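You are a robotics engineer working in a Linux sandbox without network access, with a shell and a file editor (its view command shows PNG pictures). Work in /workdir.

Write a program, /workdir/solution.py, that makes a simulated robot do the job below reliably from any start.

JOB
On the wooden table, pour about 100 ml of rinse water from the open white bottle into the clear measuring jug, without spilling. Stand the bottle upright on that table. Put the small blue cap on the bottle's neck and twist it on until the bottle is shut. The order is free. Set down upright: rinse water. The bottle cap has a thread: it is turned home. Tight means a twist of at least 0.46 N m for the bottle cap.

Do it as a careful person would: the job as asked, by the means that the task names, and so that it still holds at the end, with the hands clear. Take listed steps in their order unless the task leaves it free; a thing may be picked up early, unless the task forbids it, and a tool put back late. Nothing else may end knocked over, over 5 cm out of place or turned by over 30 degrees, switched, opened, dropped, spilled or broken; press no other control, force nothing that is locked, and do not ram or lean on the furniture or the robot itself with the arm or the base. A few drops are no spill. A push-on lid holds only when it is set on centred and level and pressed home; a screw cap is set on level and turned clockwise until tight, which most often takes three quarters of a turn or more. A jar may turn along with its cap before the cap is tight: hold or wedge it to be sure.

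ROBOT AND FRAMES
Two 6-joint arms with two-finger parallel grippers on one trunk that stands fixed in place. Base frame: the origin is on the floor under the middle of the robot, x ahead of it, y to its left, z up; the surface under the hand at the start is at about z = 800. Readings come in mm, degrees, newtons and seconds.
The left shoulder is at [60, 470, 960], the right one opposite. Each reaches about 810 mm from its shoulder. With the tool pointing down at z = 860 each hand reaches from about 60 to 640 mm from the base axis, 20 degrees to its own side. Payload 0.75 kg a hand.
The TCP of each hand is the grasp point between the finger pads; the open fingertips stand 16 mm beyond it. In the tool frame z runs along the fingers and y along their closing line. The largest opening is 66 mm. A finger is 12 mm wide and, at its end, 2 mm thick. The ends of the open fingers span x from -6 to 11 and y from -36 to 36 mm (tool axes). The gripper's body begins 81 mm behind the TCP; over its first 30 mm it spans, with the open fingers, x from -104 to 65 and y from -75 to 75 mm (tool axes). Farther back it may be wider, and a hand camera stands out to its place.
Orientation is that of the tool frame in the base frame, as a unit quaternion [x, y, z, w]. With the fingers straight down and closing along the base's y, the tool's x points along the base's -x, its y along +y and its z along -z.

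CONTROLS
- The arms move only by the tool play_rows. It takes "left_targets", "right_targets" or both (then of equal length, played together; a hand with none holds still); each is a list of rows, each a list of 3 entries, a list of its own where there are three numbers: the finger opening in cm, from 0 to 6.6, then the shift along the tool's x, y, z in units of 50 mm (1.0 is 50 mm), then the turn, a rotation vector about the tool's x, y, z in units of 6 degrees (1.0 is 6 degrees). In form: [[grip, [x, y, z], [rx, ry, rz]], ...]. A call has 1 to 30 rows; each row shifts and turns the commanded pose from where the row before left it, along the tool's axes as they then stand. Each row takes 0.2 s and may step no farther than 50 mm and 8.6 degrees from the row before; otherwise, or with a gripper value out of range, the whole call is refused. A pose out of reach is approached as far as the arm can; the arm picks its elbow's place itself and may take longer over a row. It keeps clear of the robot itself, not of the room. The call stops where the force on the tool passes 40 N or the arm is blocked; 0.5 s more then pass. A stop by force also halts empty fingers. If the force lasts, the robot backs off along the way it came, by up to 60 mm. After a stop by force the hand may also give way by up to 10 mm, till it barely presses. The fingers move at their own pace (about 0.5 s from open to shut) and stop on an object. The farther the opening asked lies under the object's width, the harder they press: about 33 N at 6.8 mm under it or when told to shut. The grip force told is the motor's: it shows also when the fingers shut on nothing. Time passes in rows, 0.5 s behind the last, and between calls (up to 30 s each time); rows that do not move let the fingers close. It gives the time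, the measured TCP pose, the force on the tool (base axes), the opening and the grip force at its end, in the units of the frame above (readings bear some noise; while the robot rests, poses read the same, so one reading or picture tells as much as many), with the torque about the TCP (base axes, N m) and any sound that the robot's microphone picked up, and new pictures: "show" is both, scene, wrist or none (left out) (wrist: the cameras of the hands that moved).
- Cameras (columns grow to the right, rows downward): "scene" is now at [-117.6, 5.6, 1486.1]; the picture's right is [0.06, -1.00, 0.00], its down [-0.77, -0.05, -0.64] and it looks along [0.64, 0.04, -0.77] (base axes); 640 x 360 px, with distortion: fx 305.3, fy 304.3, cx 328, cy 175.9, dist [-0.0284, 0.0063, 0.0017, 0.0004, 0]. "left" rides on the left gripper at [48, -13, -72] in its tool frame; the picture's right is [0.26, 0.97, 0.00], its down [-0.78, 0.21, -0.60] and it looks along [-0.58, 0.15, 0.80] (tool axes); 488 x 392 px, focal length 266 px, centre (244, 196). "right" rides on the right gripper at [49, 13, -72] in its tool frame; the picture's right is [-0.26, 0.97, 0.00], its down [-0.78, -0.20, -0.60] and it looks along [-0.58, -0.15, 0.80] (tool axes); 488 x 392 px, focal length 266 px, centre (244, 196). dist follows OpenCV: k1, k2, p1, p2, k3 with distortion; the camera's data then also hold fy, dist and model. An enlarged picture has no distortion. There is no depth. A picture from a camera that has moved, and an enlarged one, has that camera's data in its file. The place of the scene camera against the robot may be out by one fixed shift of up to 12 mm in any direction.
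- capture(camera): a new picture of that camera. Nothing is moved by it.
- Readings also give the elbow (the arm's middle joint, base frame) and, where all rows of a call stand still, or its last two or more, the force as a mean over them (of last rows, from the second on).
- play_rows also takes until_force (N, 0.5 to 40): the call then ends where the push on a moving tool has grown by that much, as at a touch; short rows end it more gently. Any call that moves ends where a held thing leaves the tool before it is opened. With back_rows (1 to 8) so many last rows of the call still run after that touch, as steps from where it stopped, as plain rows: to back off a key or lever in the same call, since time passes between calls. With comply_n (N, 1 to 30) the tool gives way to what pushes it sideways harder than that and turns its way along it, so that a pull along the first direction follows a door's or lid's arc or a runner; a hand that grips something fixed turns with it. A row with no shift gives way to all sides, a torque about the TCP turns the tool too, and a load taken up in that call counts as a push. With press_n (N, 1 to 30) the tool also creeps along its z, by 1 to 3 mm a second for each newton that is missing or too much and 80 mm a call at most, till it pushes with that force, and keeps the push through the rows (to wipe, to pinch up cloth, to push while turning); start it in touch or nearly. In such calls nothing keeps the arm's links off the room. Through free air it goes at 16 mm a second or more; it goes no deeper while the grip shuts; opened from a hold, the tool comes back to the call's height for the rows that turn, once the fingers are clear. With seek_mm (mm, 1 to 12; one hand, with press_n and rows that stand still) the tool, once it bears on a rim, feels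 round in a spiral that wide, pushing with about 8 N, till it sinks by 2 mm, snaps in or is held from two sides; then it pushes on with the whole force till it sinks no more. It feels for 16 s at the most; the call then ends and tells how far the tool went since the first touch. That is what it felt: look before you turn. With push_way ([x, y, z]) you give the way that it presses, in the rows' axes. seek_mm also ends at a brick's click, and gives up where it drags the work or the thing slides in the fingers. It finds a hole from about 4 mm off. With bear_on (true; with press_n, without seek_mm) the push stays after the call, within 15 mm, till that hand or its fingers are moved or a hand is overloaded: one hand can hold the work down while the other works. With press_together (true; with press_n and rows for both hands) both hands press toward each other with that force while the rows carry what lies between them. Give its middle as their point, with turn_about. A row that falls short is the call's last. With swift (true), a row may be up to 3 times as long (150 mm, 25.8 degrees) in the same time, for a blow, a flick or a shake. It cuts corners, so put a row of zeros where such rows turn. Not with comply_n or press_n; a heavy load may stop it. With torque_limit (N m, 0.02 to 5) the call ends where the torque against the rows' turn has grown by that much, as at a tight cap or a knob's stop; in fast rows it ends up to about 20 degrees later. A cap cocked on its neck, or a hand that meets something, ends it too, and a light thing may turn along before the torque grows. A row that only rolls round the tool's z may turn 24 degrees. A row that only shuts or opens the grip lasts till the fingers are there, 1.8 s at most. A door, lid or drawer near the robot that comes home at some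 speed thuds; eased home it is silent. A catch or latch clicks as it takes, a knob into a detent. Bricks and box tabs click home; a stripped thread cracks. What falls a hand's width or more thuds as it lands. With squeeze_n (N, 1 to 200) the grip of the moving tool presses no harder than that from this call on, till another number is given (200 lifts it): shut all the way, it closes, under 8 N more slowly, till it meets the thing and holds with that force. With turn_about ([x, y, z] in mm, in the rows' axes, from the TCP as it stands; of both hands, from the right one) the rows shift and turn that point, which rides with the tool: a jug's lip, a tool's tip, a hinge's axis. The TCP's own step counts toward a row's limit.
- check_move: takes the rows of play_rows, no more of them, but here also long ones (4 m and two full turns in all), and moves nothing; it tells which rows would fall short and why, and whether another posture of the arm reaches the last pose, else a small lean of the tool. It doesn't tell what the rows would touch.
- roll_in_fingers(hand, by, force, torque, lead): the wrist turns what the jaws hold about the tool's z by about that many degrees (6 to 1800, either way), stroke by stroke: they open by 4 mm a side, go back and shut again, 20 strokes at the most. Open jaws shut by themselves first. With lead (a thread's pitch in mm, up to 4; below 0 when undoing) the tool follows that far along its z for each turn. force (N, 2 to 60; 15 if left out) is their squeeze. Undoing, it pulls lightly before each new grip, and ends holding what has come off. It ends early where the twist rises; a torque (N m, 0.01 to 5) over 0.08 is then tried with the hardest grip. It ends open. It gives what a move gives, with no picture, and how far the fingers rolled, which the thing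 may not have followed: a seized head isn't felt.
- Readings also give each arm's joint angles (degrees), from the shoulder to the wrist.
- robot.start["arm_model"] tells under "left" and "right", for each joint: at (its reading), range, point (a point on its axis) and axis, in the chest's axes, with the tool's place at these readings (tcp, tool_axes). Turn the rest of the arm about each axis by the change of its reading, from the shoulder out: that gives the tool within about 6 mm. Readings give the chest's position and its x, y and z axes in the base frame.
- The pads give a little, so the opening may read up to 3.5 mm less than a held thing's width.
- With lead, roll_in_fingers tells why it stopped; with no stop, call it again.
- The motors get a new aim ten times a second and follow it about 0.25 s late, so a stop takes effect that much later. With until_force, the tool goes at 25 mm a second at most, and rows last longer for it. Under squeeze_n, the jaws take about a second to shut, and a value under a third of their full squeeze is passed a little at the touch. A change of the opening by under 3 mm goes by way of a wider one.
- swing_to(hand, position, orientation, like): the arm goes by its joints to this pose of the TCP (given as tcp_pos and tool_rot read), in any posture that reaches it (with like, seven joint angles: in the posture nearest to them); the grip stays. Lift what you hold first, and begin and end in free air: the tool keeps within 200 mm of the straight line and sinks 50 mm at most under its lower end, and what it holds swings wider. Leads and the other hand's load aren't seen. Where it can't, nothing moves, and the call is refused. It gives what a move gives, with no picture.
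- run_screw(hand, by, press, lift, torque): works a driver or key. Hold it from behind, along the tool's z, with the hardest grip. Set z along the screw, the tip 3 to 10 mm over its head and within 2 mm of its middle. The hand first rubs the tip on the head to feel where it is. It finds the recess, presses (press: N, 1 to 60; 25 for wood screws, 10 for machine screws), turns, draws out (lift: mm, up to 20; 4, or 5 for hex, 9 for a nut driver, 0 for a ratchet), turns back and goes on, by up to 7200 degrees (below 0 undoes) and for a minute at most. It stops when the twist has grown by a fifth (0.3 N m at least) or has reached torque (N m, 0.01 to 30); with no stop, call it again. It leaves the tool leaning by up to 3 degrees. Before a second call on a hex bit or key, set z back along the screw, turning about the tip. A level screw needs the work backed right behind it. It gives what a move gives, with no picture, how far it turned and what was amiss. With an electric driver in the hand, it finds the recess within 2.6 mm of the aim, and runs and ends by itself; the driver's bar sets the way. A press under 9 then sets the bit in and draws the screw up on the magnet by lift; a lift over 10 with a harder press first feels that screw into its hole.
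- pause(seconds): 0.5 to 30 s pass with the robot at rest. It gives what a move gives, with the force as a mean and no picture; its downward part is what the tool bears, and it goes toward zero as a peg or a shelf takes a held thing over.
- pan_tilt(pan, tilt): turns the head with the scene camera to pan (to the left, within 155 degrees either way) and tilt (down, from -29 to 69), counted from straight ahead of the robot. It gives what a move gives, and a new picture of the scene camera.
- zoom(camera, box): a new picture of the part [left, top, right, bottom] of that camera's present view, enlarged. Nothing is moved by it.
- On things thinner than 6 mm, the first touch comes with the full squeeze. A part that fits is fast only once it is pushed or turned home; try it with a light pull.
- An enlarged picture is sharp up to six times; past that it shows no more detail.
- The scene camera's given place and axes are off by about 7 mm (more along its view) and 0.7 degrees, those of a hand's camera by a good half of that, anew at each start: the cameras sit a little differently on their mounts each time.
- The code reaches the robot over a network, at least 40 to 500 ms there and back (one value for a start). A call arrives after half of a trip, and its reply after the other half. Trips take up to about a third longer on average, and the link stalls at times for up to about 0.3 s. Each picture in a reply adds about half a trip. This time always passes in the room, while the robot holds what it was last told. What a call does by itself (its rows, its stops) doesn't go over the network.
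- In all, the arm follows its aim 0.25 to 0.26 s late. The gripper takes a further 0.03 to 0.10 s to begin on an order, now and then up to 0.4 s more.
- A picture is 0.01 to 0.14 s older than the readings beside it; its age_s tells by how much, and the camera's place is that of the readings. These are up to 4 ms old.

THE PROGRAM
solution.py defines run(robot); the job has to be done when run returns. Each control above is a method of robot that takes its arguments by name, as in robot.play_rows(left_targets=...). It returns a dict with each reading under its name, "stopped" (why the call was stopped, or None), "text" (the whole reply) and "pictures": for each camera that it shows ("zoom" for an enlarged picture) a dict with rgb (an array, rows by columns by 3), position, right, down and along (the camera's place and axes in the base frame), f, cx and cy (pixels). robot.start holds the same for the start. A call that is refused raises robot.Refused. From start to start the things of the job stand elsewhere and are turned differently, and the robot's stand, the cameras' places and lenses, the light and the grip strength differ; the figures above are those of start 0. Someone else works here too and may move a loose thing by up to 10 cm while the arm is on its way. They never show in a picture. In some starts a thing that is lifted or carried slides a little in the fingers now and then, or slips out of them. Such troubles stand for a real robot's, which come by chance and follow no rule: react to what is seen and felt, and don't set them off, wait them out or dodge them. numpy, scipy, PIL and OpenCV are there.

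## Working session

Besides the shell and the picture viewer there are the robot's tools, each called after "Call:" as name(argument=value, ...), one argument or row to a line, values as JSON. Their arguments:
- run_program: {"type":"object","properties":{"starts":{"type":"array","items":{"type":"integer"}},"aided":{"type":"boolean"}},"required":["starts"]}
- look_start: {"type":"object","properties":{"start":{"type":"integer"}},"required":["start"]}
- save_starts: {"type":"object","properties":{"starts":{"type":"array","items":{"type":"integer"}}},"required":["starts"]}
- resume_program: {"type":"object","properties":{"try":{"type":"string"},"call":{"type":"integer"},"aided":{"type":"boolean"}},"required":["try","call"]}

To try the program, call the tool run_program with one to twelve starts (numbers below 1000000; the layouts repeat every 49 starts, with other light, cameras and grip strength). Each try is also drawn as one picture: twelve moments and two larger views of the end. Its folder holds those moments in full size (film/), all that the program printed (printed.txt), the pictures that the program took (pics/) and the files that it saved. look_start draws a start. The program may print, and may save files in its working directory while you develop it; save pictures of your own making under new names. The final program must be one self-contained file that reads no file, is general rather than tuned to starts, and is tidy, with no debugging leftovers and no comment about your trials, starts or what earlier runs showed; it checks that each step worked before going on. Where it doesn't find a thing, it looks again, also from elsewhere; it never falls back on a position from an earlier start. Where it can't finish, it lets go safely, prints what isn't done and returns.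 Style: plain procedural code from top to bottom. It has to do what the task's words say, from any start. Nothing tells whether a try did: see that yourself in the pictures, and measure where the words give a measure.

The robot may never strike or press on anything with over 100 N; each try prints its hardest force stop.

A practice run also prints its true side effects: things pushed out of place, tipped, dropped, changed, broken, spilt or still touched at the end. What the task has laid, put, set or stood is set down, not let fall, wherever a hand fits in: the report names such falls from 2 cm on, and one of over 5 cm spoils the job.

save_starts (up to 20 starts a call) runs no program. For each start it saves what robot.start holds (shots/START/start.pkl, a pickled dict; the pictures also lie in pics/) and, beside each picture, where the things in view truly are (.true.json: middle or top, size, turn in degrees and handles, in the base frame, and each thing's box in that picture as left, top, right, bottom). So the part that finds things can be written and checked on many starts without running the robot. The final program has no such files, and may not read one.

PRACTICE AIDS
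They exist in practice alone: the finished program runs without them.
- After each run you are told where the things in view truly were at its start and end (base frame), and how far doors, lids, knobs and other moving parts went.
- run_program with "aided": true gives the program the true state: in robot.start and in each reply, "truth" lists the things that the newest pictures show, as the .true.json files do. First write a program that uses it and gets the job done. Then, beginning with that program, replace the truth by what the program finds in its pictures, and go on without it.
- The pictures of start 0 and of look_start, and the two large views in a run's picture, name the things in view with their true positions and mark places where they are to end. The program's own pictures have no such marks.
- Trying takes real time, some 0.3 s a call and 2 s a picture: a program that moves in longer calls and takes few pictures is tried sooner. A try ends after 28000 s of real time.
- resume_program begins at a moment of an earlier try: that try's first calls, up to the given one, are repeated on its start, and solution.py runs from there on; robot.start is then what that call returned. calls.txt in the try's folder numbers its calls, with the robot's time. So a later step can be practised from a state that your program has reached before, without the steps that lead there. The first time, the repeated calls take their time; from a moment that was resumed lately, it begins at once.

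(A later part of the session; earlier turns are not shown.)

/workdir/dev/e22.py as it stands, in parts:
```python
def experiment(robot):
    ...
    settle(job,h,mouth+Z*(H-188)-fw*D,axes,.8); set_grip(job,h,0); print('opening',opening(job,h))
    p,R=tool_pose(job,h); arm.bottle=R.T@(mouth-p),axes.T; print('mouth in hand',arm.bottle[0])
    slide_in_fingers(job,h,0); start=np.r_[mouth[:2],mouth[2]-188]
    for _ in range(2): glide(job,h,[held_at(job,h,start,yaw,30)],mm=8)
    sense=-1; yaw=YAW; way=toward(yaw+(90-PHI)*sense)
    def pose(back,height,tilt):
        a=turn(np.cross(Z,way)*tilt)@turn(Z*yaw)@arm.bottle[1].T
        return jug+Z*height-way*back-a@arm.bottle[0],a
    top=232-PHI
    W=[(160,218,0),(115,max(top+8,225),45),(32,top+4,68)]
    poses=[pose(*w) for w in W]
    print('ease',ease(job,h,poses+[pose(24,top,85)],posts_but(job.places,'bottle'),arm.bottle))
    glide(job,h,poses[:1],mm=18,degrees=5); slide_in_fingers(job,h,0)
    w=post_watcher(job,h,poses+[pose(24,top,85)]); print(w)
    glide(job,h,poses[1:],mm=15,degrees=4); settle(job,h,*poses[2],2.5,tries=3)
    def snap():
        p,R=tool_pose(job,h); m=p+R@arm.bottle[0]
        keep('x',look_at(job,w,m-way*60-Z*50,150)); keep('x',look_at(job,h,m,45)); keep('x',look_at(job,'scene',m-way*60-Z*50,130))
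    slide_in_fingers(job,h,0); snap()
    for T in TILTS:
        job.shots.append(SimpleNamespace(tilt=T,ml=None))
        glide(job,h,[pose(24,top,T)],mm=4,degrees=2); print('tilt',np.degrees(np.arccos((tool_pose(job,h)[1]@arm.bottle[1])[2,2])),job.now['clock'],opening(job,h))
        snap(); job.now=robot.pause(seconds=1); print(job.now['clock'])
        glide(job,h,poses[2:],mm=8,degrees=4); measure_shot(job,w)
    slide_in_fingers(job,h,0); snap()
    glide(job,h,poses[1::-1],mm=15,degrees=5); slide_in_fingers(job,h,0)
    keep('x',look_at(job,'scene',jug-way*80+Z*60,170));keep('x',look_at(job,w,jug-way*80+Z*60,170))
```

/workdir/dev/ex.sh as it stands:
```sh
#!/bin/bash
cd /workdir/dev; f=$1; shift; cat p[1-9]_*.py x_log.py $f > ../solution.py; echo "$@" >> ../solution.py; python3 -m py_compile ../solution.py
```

```bash
cd /workdir/dev; cat ../runs/033_start3/printed.txt | cut -c1-220; python3 tx.py 033_start3; cat tx.py v.py mock.py
```

```text
  confirm bottle scene 0.94 [418.2  -9.5 800. ]
  confirm jug scene 0.99 [ 445.6 -261.4  800. ]
  confirm cap scene 0.9 [468.3 183.2 800. ]
  travel right [  71.   13.  100. -107.   54.  -62.] [10]
  settled right 0 [ 0.4  0.8  0.6 -0.  -0.5  0. ] [-0.07 -0.43 -0.17 -0.17  0.21 -0.17]
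  sight bottle right 1.0 [415.3 -11.7 993. ] [-2.9 -2.1  5. ]
  settled right 1 [-0.   0.8  0.2  0.2  0.1 -0. ] [ 0.04 -0.57 -0.04  0.03 -0.05 -0.03]
  sight bottle right 0.95 [415.5 -11.8 993.2] [ 0.2 -0.1  0.2]
  settled right 5 [-0.3 -0.4  0.4 -0.3 -0.1  0. ] [ 0.1  -0.63  0.17 -0.14 -0.22 -0.09]
opening 28.6
mouth in hand [9.7677284  0.68085377 0.10114609]
  in hand right 0.93 [ 0.1  1.3 -1.3  0.1 -0.1] slide 8.6 opening 28.6 196.7
ease -0.41380464645921283
  in hand right 0.93 [ 0.2  0.2 -0.4  0.  -0.1] slide 9.0 opening 28.6 203.3
watchers [-1.38, -0.34, -0.29, -0.26, -0.79, -0.41, 0.89, 0.14, -0.49, -0.03]
  travel left [124.  46.  45. -75. 101. -86.] [10]
left
  settled right 1 [ 0.4  0.8  0.6 -0.  -0.2  0.1] [ 0.06 -0.67 -0.5   0.11  0.42  1.68]
  in hand right 0.9 [ 0.2  0.5 -0.8  0.2 -0.1] slide 9.7 opening 28.9 218.1
tilt 81.85922735426355 221.3 28.9
223.3
  level left 0.62 [ 452.6 -261.6  800. ] 42.6 0.1 227.3
  level left 0.68 [ 452.3 -261.8  800. ] 43.4 0.101 229.8
SHOT [namespace(tilt=81.5, ml=42.9975)]
  in hand right 0.9 [-0.1 -0.1  0.   0.   0.1] slide 9.7 opening 28.9 229.8
  in hand right 0.93 [ 0.  -0.1 -0.1 -0.  -0. ] slide 9.8 opening 28.9 235.5
cpu 8 wall 261 calls 55
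from v import *
ims=[]
for r in sys.argv[1:]:
    ims+=[cv2.resize(k[1].rgb,(488,int(488*k[1].size[1]/k[1].size[0])),interpolation=cv2.INTER_AREA) for k in kept(r) if k[0]=='x']
save(ims,cols=3 if len(ims)<13 else 4)
import pickle,json,sys,time,glob,os
import numpy as np
for _f in sorted(glob.glob('/workdir/dev/p[0-9]_*.py'))+['/workdir/dev/x_log.py']: exec(compile(open(_f).read(),_f,'exec'))
def V(p):
    if 'jpg' in p: p['rgb']=cv2.imdecode(p['jpg'],-1)
    return make_view(p,np.array(p['position']),p['axes'] if 'axes' in p else picture_axes(p))
def kept(run):
    if not run.startswith('/'): run=sorted(glob.glob('/workdir/runs/%s*'%run))[0]
    return [tuple(V(o) if isinstance(o,dict) and o.get('view') else o for o in k) for k in pickle.load(open(run+'/log.pkl','rb'))]
def dots(im,view,P,col=(0,255,0),s=1,rad=1):
    for u in project(view,P).reshape(-1,2):
        if np.abs(u).max()<5000: cv2.circle(im,(int((u[0]*s-.5)*16),int((u[1]*s-.5)*16)),int(rad*16),col,-1,cv2.LINE_AA,4)
def big(view,s=2): return cv2.resize(view.rgb,None,fx=s,fy=s,interpolation=cv2.INTER_CUBIC)
def save(ims,name='/workdir/dev/m.png',cols=3):
    w=max(i.shape[1] for i in ims);h=max(i.shape[0] for i in ims);rows=(len(ims)+cols-1)//cols
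    W=np.zeros((h*rows,w*min(cols,len(ims)),3),np.uint8)
    for k,i in enumerate(ims): W[k//cols*h:k//cols*h+i.shape[0],k%cols*w:k%cols*w+i.shape[1]]=i if i.ndim==3 else i[...,None]
    cv2.imwrite(name,W[:,:,::-1])
"""Kinematic dry run: exact arms, perception by truth, random disturbances."""
from v import *
import t9, v, io, contextlib
G=v.__dict__
class World:
    def __init__(s,n,trouble):
        s.rng=np.random.default_rng(n); j=t9.mkjob(n); s.table=j.table; s.trouble=trouble
        s.pose={k:[p.copy()+(Z*188 if k=='bottle' else 0),np.eye(3)] for k,p in j.places.items()}
        s.start=pickle.load(open(f'/workdir/shots/{n}/start.pkl','rb'))
        s.q={h:read_joints(s.start,h) for h in HANDS}; s.aim={h:read_pose(s.start,h) for h in HANDS}
        s.open={h:66. for h in HANDS}; s.held={h:None for h in HANDS}; s.t=0; s.ml=0; s.turned=0; s.calls=0; s.notes=[]; s.moved=False; s.mingap=(99,''); s.Refused=Exception
    def reply(s):
        r=dict(clock=s.t,stopped=None,text='')
        for h in HANDS:
            p,R=forward(h,s.q[h]); r[h+'_tcp_pos']=p; r[h+'_tool_rot']=Rotation.from_matrix(R).as_quat(); r[h+'_joint angles']=np.insert(s.q[h],2,0); r[h+'_opening']=s.open[h]; r[h+'_grasp_force']=0
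            r[h+'_ft_torque']=-R[:,2]*max(0,s.turned-240)*0.031; r[h+'_contact_force']=np.zeros(3)
        s.calls+=1
        return r
    def play_rows(s,left_targets=None,right_targets=None,**k):
        for h,rows in (('left',left_targets),('right',right_targets)):
            if rows is None: continue
            assert 1<=len(rows)<=30
            for g,d,w in rows:
                d=np.array(d)*50; w=np.array(w)*6; assert np.linalg.norm(d)<=50 and np.linalg.norm(w)<=8.6 and 0<=g<=6.6
                p,R=s.aim[h]; s.aim[h]=p+R@d,R@turn(w); p,R=s.aim[h]; p=p.copy(); s.t+=.2
                q=posture(h,p,R)
                if q is None: s.notes.append('unreachable '+h); continue
                p,R=forward(h,np.clip(s.q[h],q-STICKING*1.1,q+STICKING*1.1))
                if s.held[h]:
                    name,lp,lR=s.held[h]; z=(p+R@lp)[2]
                    floor=988 if name=='bottle' else (978 if distance(p+R@lp,s.pose['bottle'][0])<4 else 800)
                    if z<floor: p[2]+=floor-z
                q=posture(h,p,R)
                if q is None: s.notes.append('unreachable '+h); continue
                if np.any(q<JOINT_RANGE[:,0]) or np.any(q>JOINT_RANGE[:,1]): s.notes.append('limit %s %s'%(h,q.round()))
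                if np.abs(q-s.q[h]).max()>40: s.notes.append('jump %s %s'%(h,(q-s.q[h]).round()))
                s.q[h]=q
                if g*10<s.open[h]-1 and not s.held[h]:
                    s.open[h]=g*10
                    for name,(op,oR) in s.pose.items():
                        l=R.T@(op-p)
                        if name=='bottle' and distance(op,p)<5 and 0<op[2]-p[2]<50: s.open[h]=30.3 if op[2]-p[2]<25 else 56; s.held[h]=[name,l,R.T@oR]
                        if name=='cap' and distance(op,p)<12 and 5<p[2]-op[2]<28: s.open[h]=36.2; s.held[h]=[name,l,R.T@oR]
                elif g*10>s.open[h]:
                    s.open[h]=g*10; s.held[h]=None
                if s.held[h] and s.open[h]<50:
                    name,lp,lR=s.held[h]
                    high=(p+R@lp)[2]>(1005 if name=='bottle' else 820) and not(name=='cap' and distance(p,s.pose['bottle'][0])<30 and p[2]<1010)
                    if high and s.trouble==2 and s.rng.random()<.01: s.held[h][1]=lp=lp-lR[:,2]*s.rng.uniform(5,10); s.notes.append('slide '+name)
                    s.pose[name]=[p+R@lp,R@lR]
                    if high and s.trouble==3 and not s.moved and s.rng.random()<.03 and (R@lR)[2,2]>.99:
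                        s.moved=True; s.held[h]=None; s.open[h]=0; s.pose[name][0][2]=988 if name=='bottle' else 800; s.notes.append('drop '+name)
                    if name=='cap' and abs(s.pose[name][0][2]-978)<1: s.turned+=w[2]
                    if name=='bottle': 
                        tilt=np.degrees(np.arccos(min(1,s.pose[name][1][2,2]))); s.ml=max(s.ml,(tilt-76)*15)
                if s.trouble==1 and not s.moved:
                    name=['bottle','jug','cap'][s.seed%3]
                    if np.linalg.norm(p-s.pose[name][0])<(170 if name!='jug' else 300) and not any(x and x[0]==name for x in s.held.values()):
                        for _ in range(100):
                            new=s.pose[name][0]+toward(s.rng.uniform(0,360))*s.rng.uniform(40,100)
                            if cv2.pointPolygonTest(s.table[:,:2].astype(np.float32),tuple(new[:2]),True)>50 and all(distance(new,o[0])>(140 if 'jug' in (k,name) else 70) for k,o in s.pose.items() if k!=name): break
                        s.pose[name][0]=new; s.moved=True; s.notes.append('moved %s %s'%(name,new.round()))
                balls=arm_balls(h,q,s.open[h])
                s.mingap=min(s.mingap,(gap_between(balls,arm_balls(other(h),s.q[other(h)],s.open[other(h)])),'arms'),(gap_to_posts(balls,posts_but({'jug':s.pose['jug'][0]},'')),'jug'))
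                if distance(p,s.pose['bottle'][0])>30 and not (s.held[h] and s.held[h][0]=='bottle'): s.mingap=min(s.mingap,(gap_to_posts(balls,posts_but({'bottle':s.pose['bottle'][0]},'')),'bottle'))
        s.t+=.7
        return s.reply()
    def pause(s,seconds): s.t+=seconds; return s.reply()
def patch(w):
    def calibrate(job):
        p=w.start['pictures']['scene']; job.scene_pose=np.array(p['position']),picture_axes(p); job.table=w.table
    def confirm(job,camera,thing,place):
        ok=distance(place,w.pose[thing][0])<14
        if ok: job.places[thing]=np.r_[w.pose[thing][0][:2],800.]
        return ok
    def search(job,camera,thing,view): return confirm(job,camera,thing,w.pose[thing][0])
    def sight(job,hand,thing,guess,d): return w.pose[thing][0].copy() if np.linalg.norm(guess-w.pose[thing][0])<15 else None
    def slide_in_fingers(job,hand,pitch):
        if not w.held[hand]: return np.inf
        arm=job.arms[hand]; arm.bottle=w.held[hand][1],arm.bottle[1]
        return (upright_load(pitch)[0]-arm.bottle[0])@arm.bottle[1][:,2]
    def cap_in_fingers(job,hand):
        if not w.held[hand]: return None,None
        job.arms[hand].cap=w.held[hand][1]; return np.r_[w.pose['cap'][0],0,0],None
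    def cap_over_neck(job,hand,mouth): return None if cap_in_fingers(job,hand)[0] is None else w.pose['bottle'][0].copy()
    def measure_shot(job,camera): job.shots[-1].ml=w.ml; return True
    def cap_is_on(job): return True
    def table_tiles(job): return [None]
    def look(job,name): return None
    def checkpoint(job,name): pass
    G.update({k:f for k,f in locals().items() if k!='w'})
trouble=int(sys.argv[1])
for n in map(int,sys.argv[2:]):
    try: w=World(n,trouble)
    except KeyError: continue
    w.seed=n; patch(w); t0=time.process_time(); out=io.StringIO()
    try:
        with contextlib.redirect_stdout(out): G['main'](w)
    except Exception: print(out.getvalue()[-1500:]); traceback.print_exc()
    open(f'/tmp/mock{n}.txt','w').write(out.getvalue()); L=out.getvalue().split('\n')
    print(n,L[-2][:60],'| t',round(w.t),'calls',w.calls,'cpu',round(time.process_time()-t0),'gap',round(w.mingap[0]),w.mingap[1],'grips',sum(l.startswith('gripped') for l in L),sum(l.startswith('cap gripped') for l in L),w.notes[:5],flush=True)
```

View /workdir/dev/m.png

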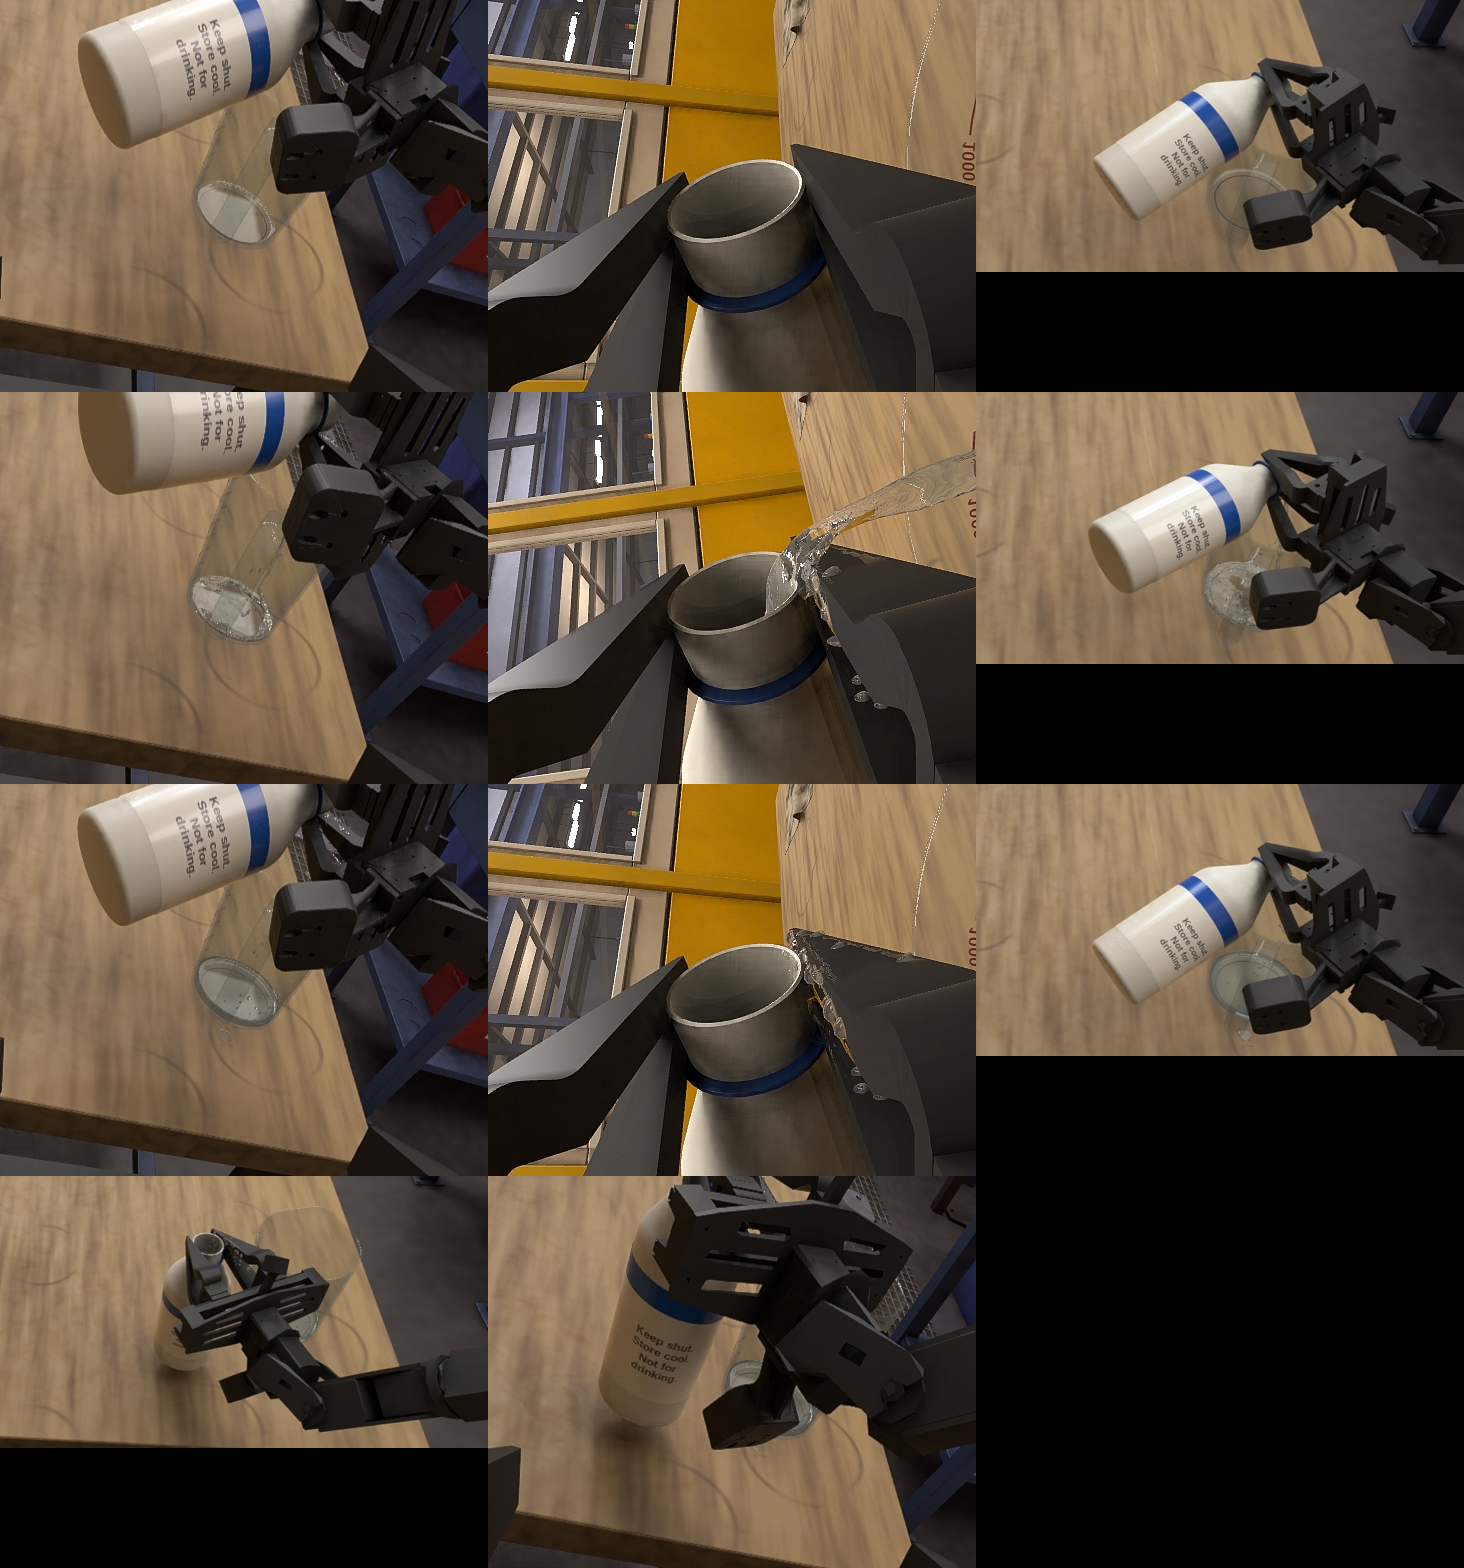

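```bash
cd /workdir/runs; for r in 030_start2 030_start18 031_start18; do echo == $r; grep -E "in hand|gripped|tilted|SHOT|STOPPED|lift|SOUND|pour plan|stand|move" $r/printed.txt | grep -v "cap in" | cut -c1-170 | head -75; done
```

```text
== 030_start2
pour plan 0.9970223983030347 right (1.0, 10.15121970095364, 0) (1.0, 11.937780719132782, 0, array([392.20410123,  14.73964828, 800.        ]), -1) 175.2
gripped right 30.2 33.1 203.5
  in hand right 1.0 [ 0.1  0.3 -1.1  0.  -0.1] slide 1.1 opening 30.2 203.5
  lift [-1.  -1.1 21. ]
  lift [-0.1  0.1 23.2]
  in hand right 0.0 [0. 0. 0. 0. 0.] slide 1.1 opening 27.6 207.6
  in hand right 0.0 [0. 0. 0. 0. 0.] slide 1.1 opening 0.0 209.7
pour plan 0.9933191916713937 right (1.0, 15.945384023320457, 0) (1.0, 11.93689902615668, 0, array([392.10651013,  14.64015756, 800.        ]), -1) 223.1
gripped right 30.5 33.1 246.7
  in hand right 1.0 [-0.1  0.1  0.7  0.1  0. ] slide -0.7 opening 30.5 246.7
STOPPED right clock: 250.1
  lift [-0.6 -1.2 30. ]
  in hand right 0.0 [0. 0. 0. 0. 0.] slide -0.7 opening 0.1 250.1
pour plan 0.9938863437585767 right (1.0, 5.60597446398679, 0) (1.0, 1.9377807191327818, 0, array([419.88972695,  18.10850179, 800.        ]), -1) 263.9
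gripped right 30.2 33.5 286.5
  in hand right 1.0 [ 0.   0.1  0.   0.1 -0. ] slide -0.0 opening 30.2 286.5
  lift [-0.4 -0.4 14.9]
  lift [-0.4  0.3 29.5]
  in hand right 1.0 [ 0.2  0.1 -0.6  0.1 -0.1] slide 0.5 opening 30.2 290.6
  in hand right 1.0 [ 0.2  0.  -0.2  0.  -0.1] slide 0.7 opening 30.2 292.1
  in hand right 1.0 [ 0.2  0.  -0.2  0.  -0.1] slide 0.9 opening 30.2 296.6
  in hand right 0.93 [ 0.   1.9 -7.2  0.  -0.1] slide 8.1 opening 29.2 303.7
pour plan 0.7991006694428857 right (0.9, 12.61227863696849, 15) (0.8, 11.937780719132789, 15, array([392.20410123,  14.73964828, 800.        ]), -1) 333.1
gripped right 31.4 33.2 353.4
  in hand right 0.7 [-0.2  0.2  0.8 -0.   0.1] slide -0.8 opening 31.4 353.4
  lift [-1.7 -2.8 12. ]
  lift [-0.7  1.  30.5]
  in hand right 0.7 [-0.1  0.  -0.2 -0.   0. ] slide -0.5 opening 31.4 360.8
  in hand right 0.7 [-0.1  0.   0.1 -0.   0. ] slide -0.6 opening 31.4 362.3
  in hand right 0.7 [-0.  -0.   0.1 -0.   0. ] slide -0.8 opening 31.4 368.7
  in hand right 0.67 [-0.2  1.5 -1.8  0.   0. ] slide 1.0 opening 31.1 375.9
  tilted 79.5 78.97 [ -3.7  24.3 233.4] 379.8
SHOT [namespace(tilt=79.5, ml=-20.58)]
  in hand right 0.57 [-0.2  0.5 -8.1  0.   0. ] slide 9.1 opening 29.9 399.9
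pour plan 0.9953283937849272 right (1.0, 4.740744448176478, 0) (1.0, 1.9377807191327818, 0, array([419.88972695,  18.10850179, 800.        ]), -1) 432.9
gripped right 30.2 33.3 458.8
  in hand right 1.0 [ 0.   0.1 -0.4  0.1 -0. ] slide 0.4 opening 30.2 458.8
  lift [ 0.5 -1.5 22.5]
  lift [ 0.6 -1.4 23.7]
  in hand right 0.0 [0. 0. 0. 0. 0.] slide 0.4 opening 27.3 463.0
  in hand right 0.0 [0. 0. 0. 0. 0.] slide 0.4 opening 27.3 464.5
  in hand right 0.0 [0. 0. 0. 0. 0.] slide 0.4 opening 27.3 469.1
STOPPED right clock: 471.4
  in hand right 0.0 [0. 0. 0. 0. 0.] slide 0.4 opening 0.0 474.8
pour plan 0.9751190818271861 right (1.0, 26.866331622821107, 0) (1.0, 11.937780719132782, 0, array([392.20410123,  14.73964828, 800.        ]), -1) 496.9
gripped right 30.3 32.8 532.9
  in hand right 1.0 [-0.1  0.  -0.9  0.   0.1] slide 0.9 opening 30.3 532.9
  lift [-0.9  1.3 12.4]
  lift [-0.4  0.  29.8]
  in hand right 1.0 [ 0.   0.1 -0.3  0.  -0. ] slide 1.2 opening 30.3 537.7
  in hand right 1.0 [ 0.2  0.  -0.2  0.  -0.1] slide 1.3 opening 30.3 540.1
  in hand right 1.0 [ 0.1  0.  -0.1  0.  -0. ] slide 1.5 opening 30.3 546.5
  in hand right 0.93 [ 0.5  1.  -5.   0.1 -0.3] slide 6.5 opening 29.6 554.7
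pour plan 0.9951211458128297 right (1.0, 4.865093231434969, 0) (1.0, 1.9377807191327818, 0, array([419.88972695,  18.10850179, 800.        ]), -1) 587.7
gripped right 30.9 32.6 614.5
  in hand right 1.0 [-0.   0.1  0.1  0.  -0. ] slide -0.1 opening 30.9 614.5
  lift [ 0.1  0.6 14.6]
  lift [-0.6 -0.4 32.5]
  in hand right 0.97 [ 0.1  0.2 -0.3  0.  -0. ] slide 0.3 opening 30.9 618.7
  in hand right 1.0 [ 0.1  0.  -0.1  0.  -0.1] slide 0.4 opening 30.9 620.2
  in hand right 1.0 [ 0.1  0.1 -0.1  0.  -0. ] slide 0.4 opening 30.9 624.8
  in hand right 0.9 [-0.1  1.1 -0.7 -0.2 -0. ] slide 1.1 opening 30.3 632.0
  tilted 83.67 83.01 [ -1.4  21.8 235.2] 636.4
SHOT [namespace(tilt=79.5, ml=-20.58), namespace(tilt=83.66666666666667, ml=38.955000000000005)]
  in hand right 1.0 [-0.1 -0.   0.1 -0.2  0. ] slide 1.0 opening 30.3 646.7
  tilted 86.01 85.33 [ -1.1  26.  231.9] 651.4
SHOT [namespace(tilt=79.5, ml=-20.58), namespace(tilt=83.66666666666667, ml=38.955000000000005), namespace(tilt=86.00550438596491, ml=76.44)]
  in hand right 1.0 [-0.1 -0.   0.1 -0.2  0. ] slide 0.9 opening 30.3 661.9
  tilted 86.82 86.25 [  0.3  26.1 230.3] 666.7
SHOT [namespace(tilt=79.5, ml=-20.58), namespace(tilt=83.66666666666667, ml=38.955000000000005), namespace(tilt=86.00550438596491, ml=76.44), namespace(tilt=86.8179824561
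stand 0.9702156728001506 (1.0, 19.80837703904239, 0, array([380.,  80., 800.]))
  in hand right 0.93 [ 0.2 -0.2 -0.1 -0.1 -0.1] slide 1.0 opening 30.3 686.1
  in hand right 1.0 [-0.1  0.1 -0.  -0.1 -0. ] slide 1.0 opening 30.3 689.4
gripped right 53.4 28.8 742.1
gripped right 53.3 30.9 795.1
== 030_start18
cap gripped 36.7 206.2
pour plan 0.5375462759939714 right (0.5417190742080553, 27.051717754321054, 0) (1.0, 22.429988434358563, 0, array([512.05132341,   3.89543295, 800.        ]), -1) 226.0
gripped right 30.2 28.8 246.8
  in hand right 1.0 [-0.3  0.4 -0.3  0.   0.1] slide 0.3 opening 30.2 246.8
  lift [ 0.6  0.3 -0.5]
STOPPED right clock: 257.5
  lift [1.1 0.2 0.3]
STOPPED right clock: 259.0
  lift [ 0.5  0.3 -0.3]
  in hand right 1.0 [ 0.2  0.1 -1.3  0.1 -0.1] slide 1.7 opening 30.2 259.0
STOPPED right clock: 260.9
  in hand right 0.97 [ 0.3  0.1 -0.6  0.  -0.2] slide 2.3 opening 30.2 260.9
  in hand right 0.97 [ 0.3  0.1 -0.3  0.  -0.2] slide 2.6 opening 30.2 265.1
STOPPED right clock: 274.9
pour plan 0.9899009299936199 right (1.0, 16.37054643053049, 0) (1.0, 22.429988434358563, 0, array([512.05132341,   3.89543295, 800.        ]), -1) 298.0
gripped right 30.0 28.4 325.4
  in hand right 1.0 [-0.2  0.3  1.   0.1  0.1] slide -1.0 opening 30.0 325.4
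  lift [-0.3 -0.3  9.6]
  lift [-1.1  0.9 42.9]
  in hand right 0.0 [0. 0. 0. 0. 0.] slide -1.0 opening 0.0 330.5
pour plan 0.990416410867859 right (1.0, 16.679834955073964, 0) (1.0, 22.429988434358563, 0, array([512.05132341,   3.89543295, 800.        ]), -1) 344.9
gripped right 29.8 29.5 372.3
  in hand right 1.0 [-0.1  0.3 -0.4 -0.   0. ] slide 0.4 opening 29.8 372.3
  lift [-1.1  0.3 10.1]
STOPPED right clock: 377.7
  lift [-0.5 -0.9 45.5]
  in hand right 0.0 [0. 0. 0. 0. 0.] slide 0.4 opening 0.1 377.7
pour plan 0.9901343201419954 right (1.0, 16.51058051955581, 0) (1.0, 22.429988434358563, 0, array([512.05132341,   3.89543295, 800.        ]), -1) 392.1
gripped right 30.3 28.7 419.4
  in hand right 1.0 [-0.   0.3  0.6 -0.  -0. ] slide -0.6 opening 30.3 419.4
  lift [-0.5 -0.5  9.5]
  lift [-0.6  0.  31.3]
  in hand right 1.0 [ 0.1  0.  -0.5 -0.  -0.1] slide -0.1 opening 30.3 424.6
  in hand right 1.0 [ 0.1  0.  -0.1  0.  -0.1] slide 0.0 opening 30.3 426.4
  in hand right 1.0 [ 0.   0.  -0.1  0.  -0. ] slide 0.1 opening 30.3 430.8
pour plan 0.9897738757941096 right (1.0, 16.294313910824336, 0) (1.0, 22.429988434358563, 0, array([512.05132341,   3.89543295, 800.        ]), -1) 462.2
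gripped right 30.1 28.8 488.4
  in hand right 0.94 [ 0.1  0.1 -0.   0.1 -0. ] slide 0.0 opening 30.1 488.4
  lift [-0.7 -0.8  6.9]
  lift [-0.7  0.1 31.4]
  in hand right 1.0 [-0.   0.1 -0.5  0.1  0. ] slide 0.5 opening 30.1 493.6
  in hand right 1.0 [ 0.1 -0.1 -0.   0.1 -0. ] slide 0.5 opening 30.1 495.4
  in hand right 1.0 [ 0.   0.  -0.   0.1  0. ] slide 0.5 opening 30.1 499.6
pour plan 0.9901033179514239 right (1.0, 16.49197920521292, 0) (1.0, 22.429988434358563, 0, array([512.05132341,   3.89543295, 800.        ]), -1) 531.1
gripped right 30.7 29.1 557.6
  in hand right 1.0 [-0.3  0.5  1.  -0.   0.1] slide -1.0 opening 30.7 557.6
  lift [-0.7 -1.1  7.2]
  lift [-0.9  0.8 29.6]
  in hand right 1.0 [-0.2  0.1 -0.6 -0.   0.1] slide -0.5 opening 30.8 562.7
  in hand right 1.0 [-0.1  0.1  0.  -0.   0. ] slide -0.5 opening 30.8 564.6
  in hand right 1.0 [-0.1 -0.   0.  -0.   0. ] slide -0.5 opening 30.7 568.9
pour plan 0.9894978753411716 right (1.0, 16.12871363906153, 0) (1.0, 22.429988434358563, 0, array([512.05132341,   3.89543295, 800.        ]), -1) 600.1
gripped right 30.2 28.7 626.4
  in hand right 1.0 [ 0.1  0.5  1.8 -0.  -0. ] slide -1.8 opening 30.2 626.4
  lift [-0.4 -0.7  8.4]
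  lift [-0.3 -0.9 29.2]
  in hand right 0.97 [ 0.1  0.1 -0.8 -0.  -0.1] slide -0.9 opening 30.2 631.5
  in hand right 1.0 [ 0.1  0.  -0.1  0.  -0.1] slide -0.8 opening 30.2 633.3
  in hand right 1.0 [ 0.1  0.1 -0.1  0.1 -0.1] slide -0.7 opening 30.2 637.6
pour plan 0.9896191485934905 right (1.0, 16.20147759045286, 0) (1.0, 22.429988434358563, 0, array([512.05132341,   3.89543295, 800.        ]), -1) 668.9
gripped right 30.2 29.4 695.6
  in hand right 1.0 [ 0.   0.3 -0.4 -0.  -0. ] slide 0.4 opening 30.2 695.6
  lift [-0.5  0.5 11.2]
  lift [-0.3 -0.1 31.3]
  in hand right 1.0 [ 0.2  0.1 -0.5  0.  -0.1] slide 0.9 opening 30.2 700.8
  in hand right 1.0 [ 0.2 -0.  -0.1  0.1 -0.1] slide 1.0 opening 30.2 702.6
  in hand right 0.97 [ 0.1  0.1 -0.1  0.  -0. ] slide 1.1 opening 30.2 706.9
pour plan 0.9898264686633578 right (1.0, 16.325869632373234, 0) (1.0, 22.429988434358563, 0, array([512.05132341,   3.89543295, 800.        ]), -1) 738.0
gripped right 30.0 29.1 763.1
  in hand right 1.0 [-0.2  0.3 -0.3  0.   0.1] slide 0.3 opening 30.0 763.1
  lift [ 0.2 -0.1 11.6]
  lift [-0.7  0.  44.1]
  in hand right 0.0 [0. 0. 0. 0. 0.] slide 0.3 opening 0.0 768.3
pour plan 0.9899715899905169 right (1.0, 16.412942428668707, 0) (1.0, 22.429988434358563, 0, array([512.05132341,   3.89543295, 800.        ]), -1) 782.9
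gripped right 30.2 28.9 810.6
== 031_start18
STOPPED right clock: 254.9
STOPPED right clock: 256.3
STOPPED right clock: 257.8
STOPPED right clock: 259.1
STOPPED right clock: 260.6
STOPPED right clock: 262.2
STOPPED right clock: 263.6
STOPPED right clock: 264.9
STOPPED right clock: 266.3
```

```bash
cd /workdir/dev; sed -i 's/top=232-PHI/top=TOP/; s/job.now=robot.pause(seconds=1)/job.now=robot.pause(seconds=HOLD)/' e22.py; ./ex.sh e22.py "D,H,PHI,YAW,TOP,HOLD,TILTS=0,179,0,12,232,1,[81.5]"
```

```text
(no output)
```

Call:
resume_program(
  try="030_start3",
  call=57,
)

```text
start 3: the program ran to its end; ended at 241 s after 62 calls; force stops 3, the hardest at 44 N; side effects: jug was pushed out of place; water bottle is still touched; picture: runs/034_start3/film.png
truly, at the start (base frame, mm): rinse water bottle middle [418.0, -10.0, 894.0], turned 25.0 degrees; measuring jug middle [433.0, -254.0, 872.0], turned 154.0 degrees; ring stand top [900.0, 50.0, 800.0], turned -90.0 degrees; bottle cap middle [470.0, 180.0, 808.0], turned -90.0 degrees
truly, at the end (base frame, mm): rinse water bottle middle [414.0, -115.0, 896.0], turned 36.0 degrees; measuring jug middle [494.0, -292.0, 872.0], turned 161.0 degrees; ring stand top [900.0, 50.0, 800.0], turned -90.0 degrees; bottle cap middle [470.0, 180.0, 808.0], turned -90.0 degrees
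  confirm bottle scene 0.94 [418.2  -9.5 800. ]
  confirm jug scene 0.99 [ 445.6 -261.4  800. ]
  confirm cap scene 0.9 [468.3 183.2 800. ]
  travel right [  71.   13.  100. -107.   54.  -62.] [10]
  settled right 0 [ 1.7 -0.   0.4  0.1 -0.4 -0.2] [-0.07 -0.43  0.04 -0.27  0.11  0.13]
  sight bottle right 0.98 [415.3 -11.7 993. ] [-3.  -2.2  5. ]
  settled right 0 [-0.4  0.6  0.3  0.   0.2  0.1] [ 0.02 -0.61  0.12 -0.1  -0.14  0.07]
  sight bottle right 0.96 [415.1 -11.5 992.6] [-0.2  0.2 -0.3]
  settled right 3 [ 0.4  0.3  0.  -0.   0.1  0.1] [ 0.05 -0.58 -0.29  0.06 -0.48 -0.28]
opening 28.8
mouth in hand [8.84273037 0.77281577 0.4485865 ]
  in hand right 0.93 [ 0.6  1.5 -0.4  0.2 -0.3] slide 8.5 opening 28.8 193.3
ease -2.8169291045446605
  in hand right 0.97 [ 0.2  0.2 -0.4  0.  -0.1] slide 8.9 opening 28.7 199.1
watchers [-1.84, -1.42, -0.8, -0.48, -0.3, -1.35, -0.98, 0.52, 0.63, -0.83, -1.03]
  travel left [127.  -5. 123. -79.  78. -64.] [10]
left
STOPPED right stopped in row 2 (right hand): the force on the tool passed its limit at 40 N (the reading 216.5 [-0.1, 1.7, 1.7] [  40.6   12.9  138.5 -151.4   83.3   57.7]
  settled right 2 [  4.2  -3.9 -12.    0.2   2.   -0.5] [-1.    2.19  0.34  0.99 -0.94  0.52]
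  in hand right 0.97 [-0.2  0.1  0.3 -0.   0.1] slide 8.7 opening 28.7 216.5
STOPPED right stopped in row 4 (right hand): the force on the tool passed its limit at 40 N (the reading 218.4 [-0.1, 0.3, -0.3] [  40.7   13.3  138.  -150.1   83.6   58. ]
tilt 68.28727993595544 218.4 28.7
220.4
STOPPED right stopped in row 3 (right hand): the force on the tool passed its limit at 44 N (the reading 221.8 [-1.0, 0.5, 3.0] [  40.5   13.2  138.  -151.4   83.1   56.9]
  level left 0.32 [ 455.6 -274.8  800. ] 16.2 0.066 223.8
  level left 0.28 [ 455.7 -275.4  800. ] 15.4 0.061 226.2
  level left 0.22 [ 458.  -273.3  800. ] 16.2 0.054 228.4
  level left 0.29 [ 460.  -272.1  800. ] 14.7 0.028 230.7
  level left 0.29 [ 458.7 -273.   800. ] 16.9 0.044 233.0
  level left 0.26 [ 458.8 -273.   800. ] 17.6 0.041 235.3
SHOT [namespace(tilt=81.5, ml=None)]
  in hand right 0.97 [-0.1  0.  -0.   0.   0.1] slide 8.7 opening 28.7 235.3
  in hand right 0.97 [-0.1 -0.2  0.1 -0.1  0.1] slide 8.6 opening 28.7 240.8
cpu 8 wall 240 calls 62
```

View /workdir/runs/034_start3/film.png

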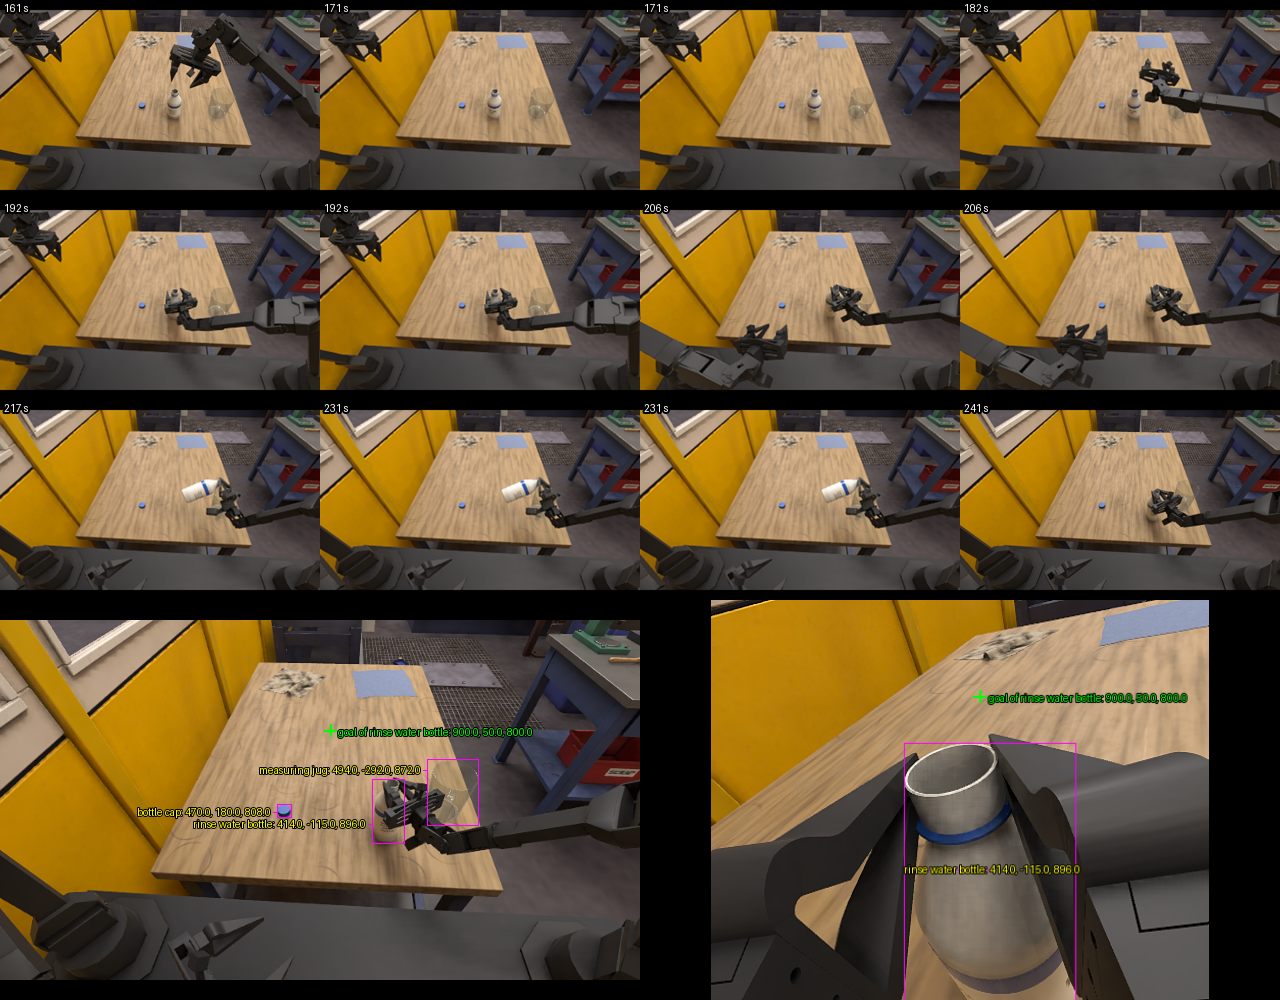

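```bash
cd /workdir/dev; python3 tx.py 034_start3; grep -E "pour plan|tilted|watchers|travel" ../runs/030_start3/printed.txt | tail -12 | cut -c1-200; tail -45 ../runs/034_start3/calls.txt | cut -c1-200 | head -30
```

```text
  tilted 79.5 79.36 [ -7.9  25.4 231.7] 222.4
  tilted 83.18 83.08 [ -7.6  23.7 232.9] 235.9
  tilted 82.11 81.75 [ -7.2  23.6 232.2] 249.4
  tilted 83.17 83.07 [ -7.6  22.2 231.9] 263.2
  tilted 83.83 83.26 [ -6.5  24.6 232.3] 276.9
  travel left [  0. -12.  80.   0. 100.   0.] [10]
  travel right [  0. -12.  80.   0. 100.   0.] [10]
  travel right [  75.   21.   87. -107.   48.  -65.] [10]
  travel left [35. 11. 77. -0. 91. 45.] [10]
  travel left [ 50.  35.  40.  -0. 105. 158.] [10]
  travel left [  0. -12.  80.   0. 100.   0.] [10]
  travel right [  0. -12.  80.   0. 100.   0.] [10]
75 189.7 s play_rows
76 190.7 s play_rows
77 191.7 s play_rows
78 193.3 s play_rows
79 193.3 s zoom
80 195.5 s play_rows
81 196.7 s play_rows
82 199.1 s play_rows
83 199.2 s zoom
84 206.1 s play_rows
85 208.0 s play_rows
86 213.3 s play_rows
87 214.2 s play_rows
88 215.2 s play_rows
89 216.5 s play_rows
90 216.6 s zoom
91 216.8 s zoom
92 216.9 s zoom
93 217.1 s zoom
94 218.4 s play_rows
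95 218.5 s zoom
96 218.6 s zoom
97 218.8 s zoom
98 220.4 s pause
99 221.8 s play_rows
100 223.8 s pause
101 223.9 s zoom
102 226.2 s pause
103 226.2 s zoom
104 228.4 s pause
```

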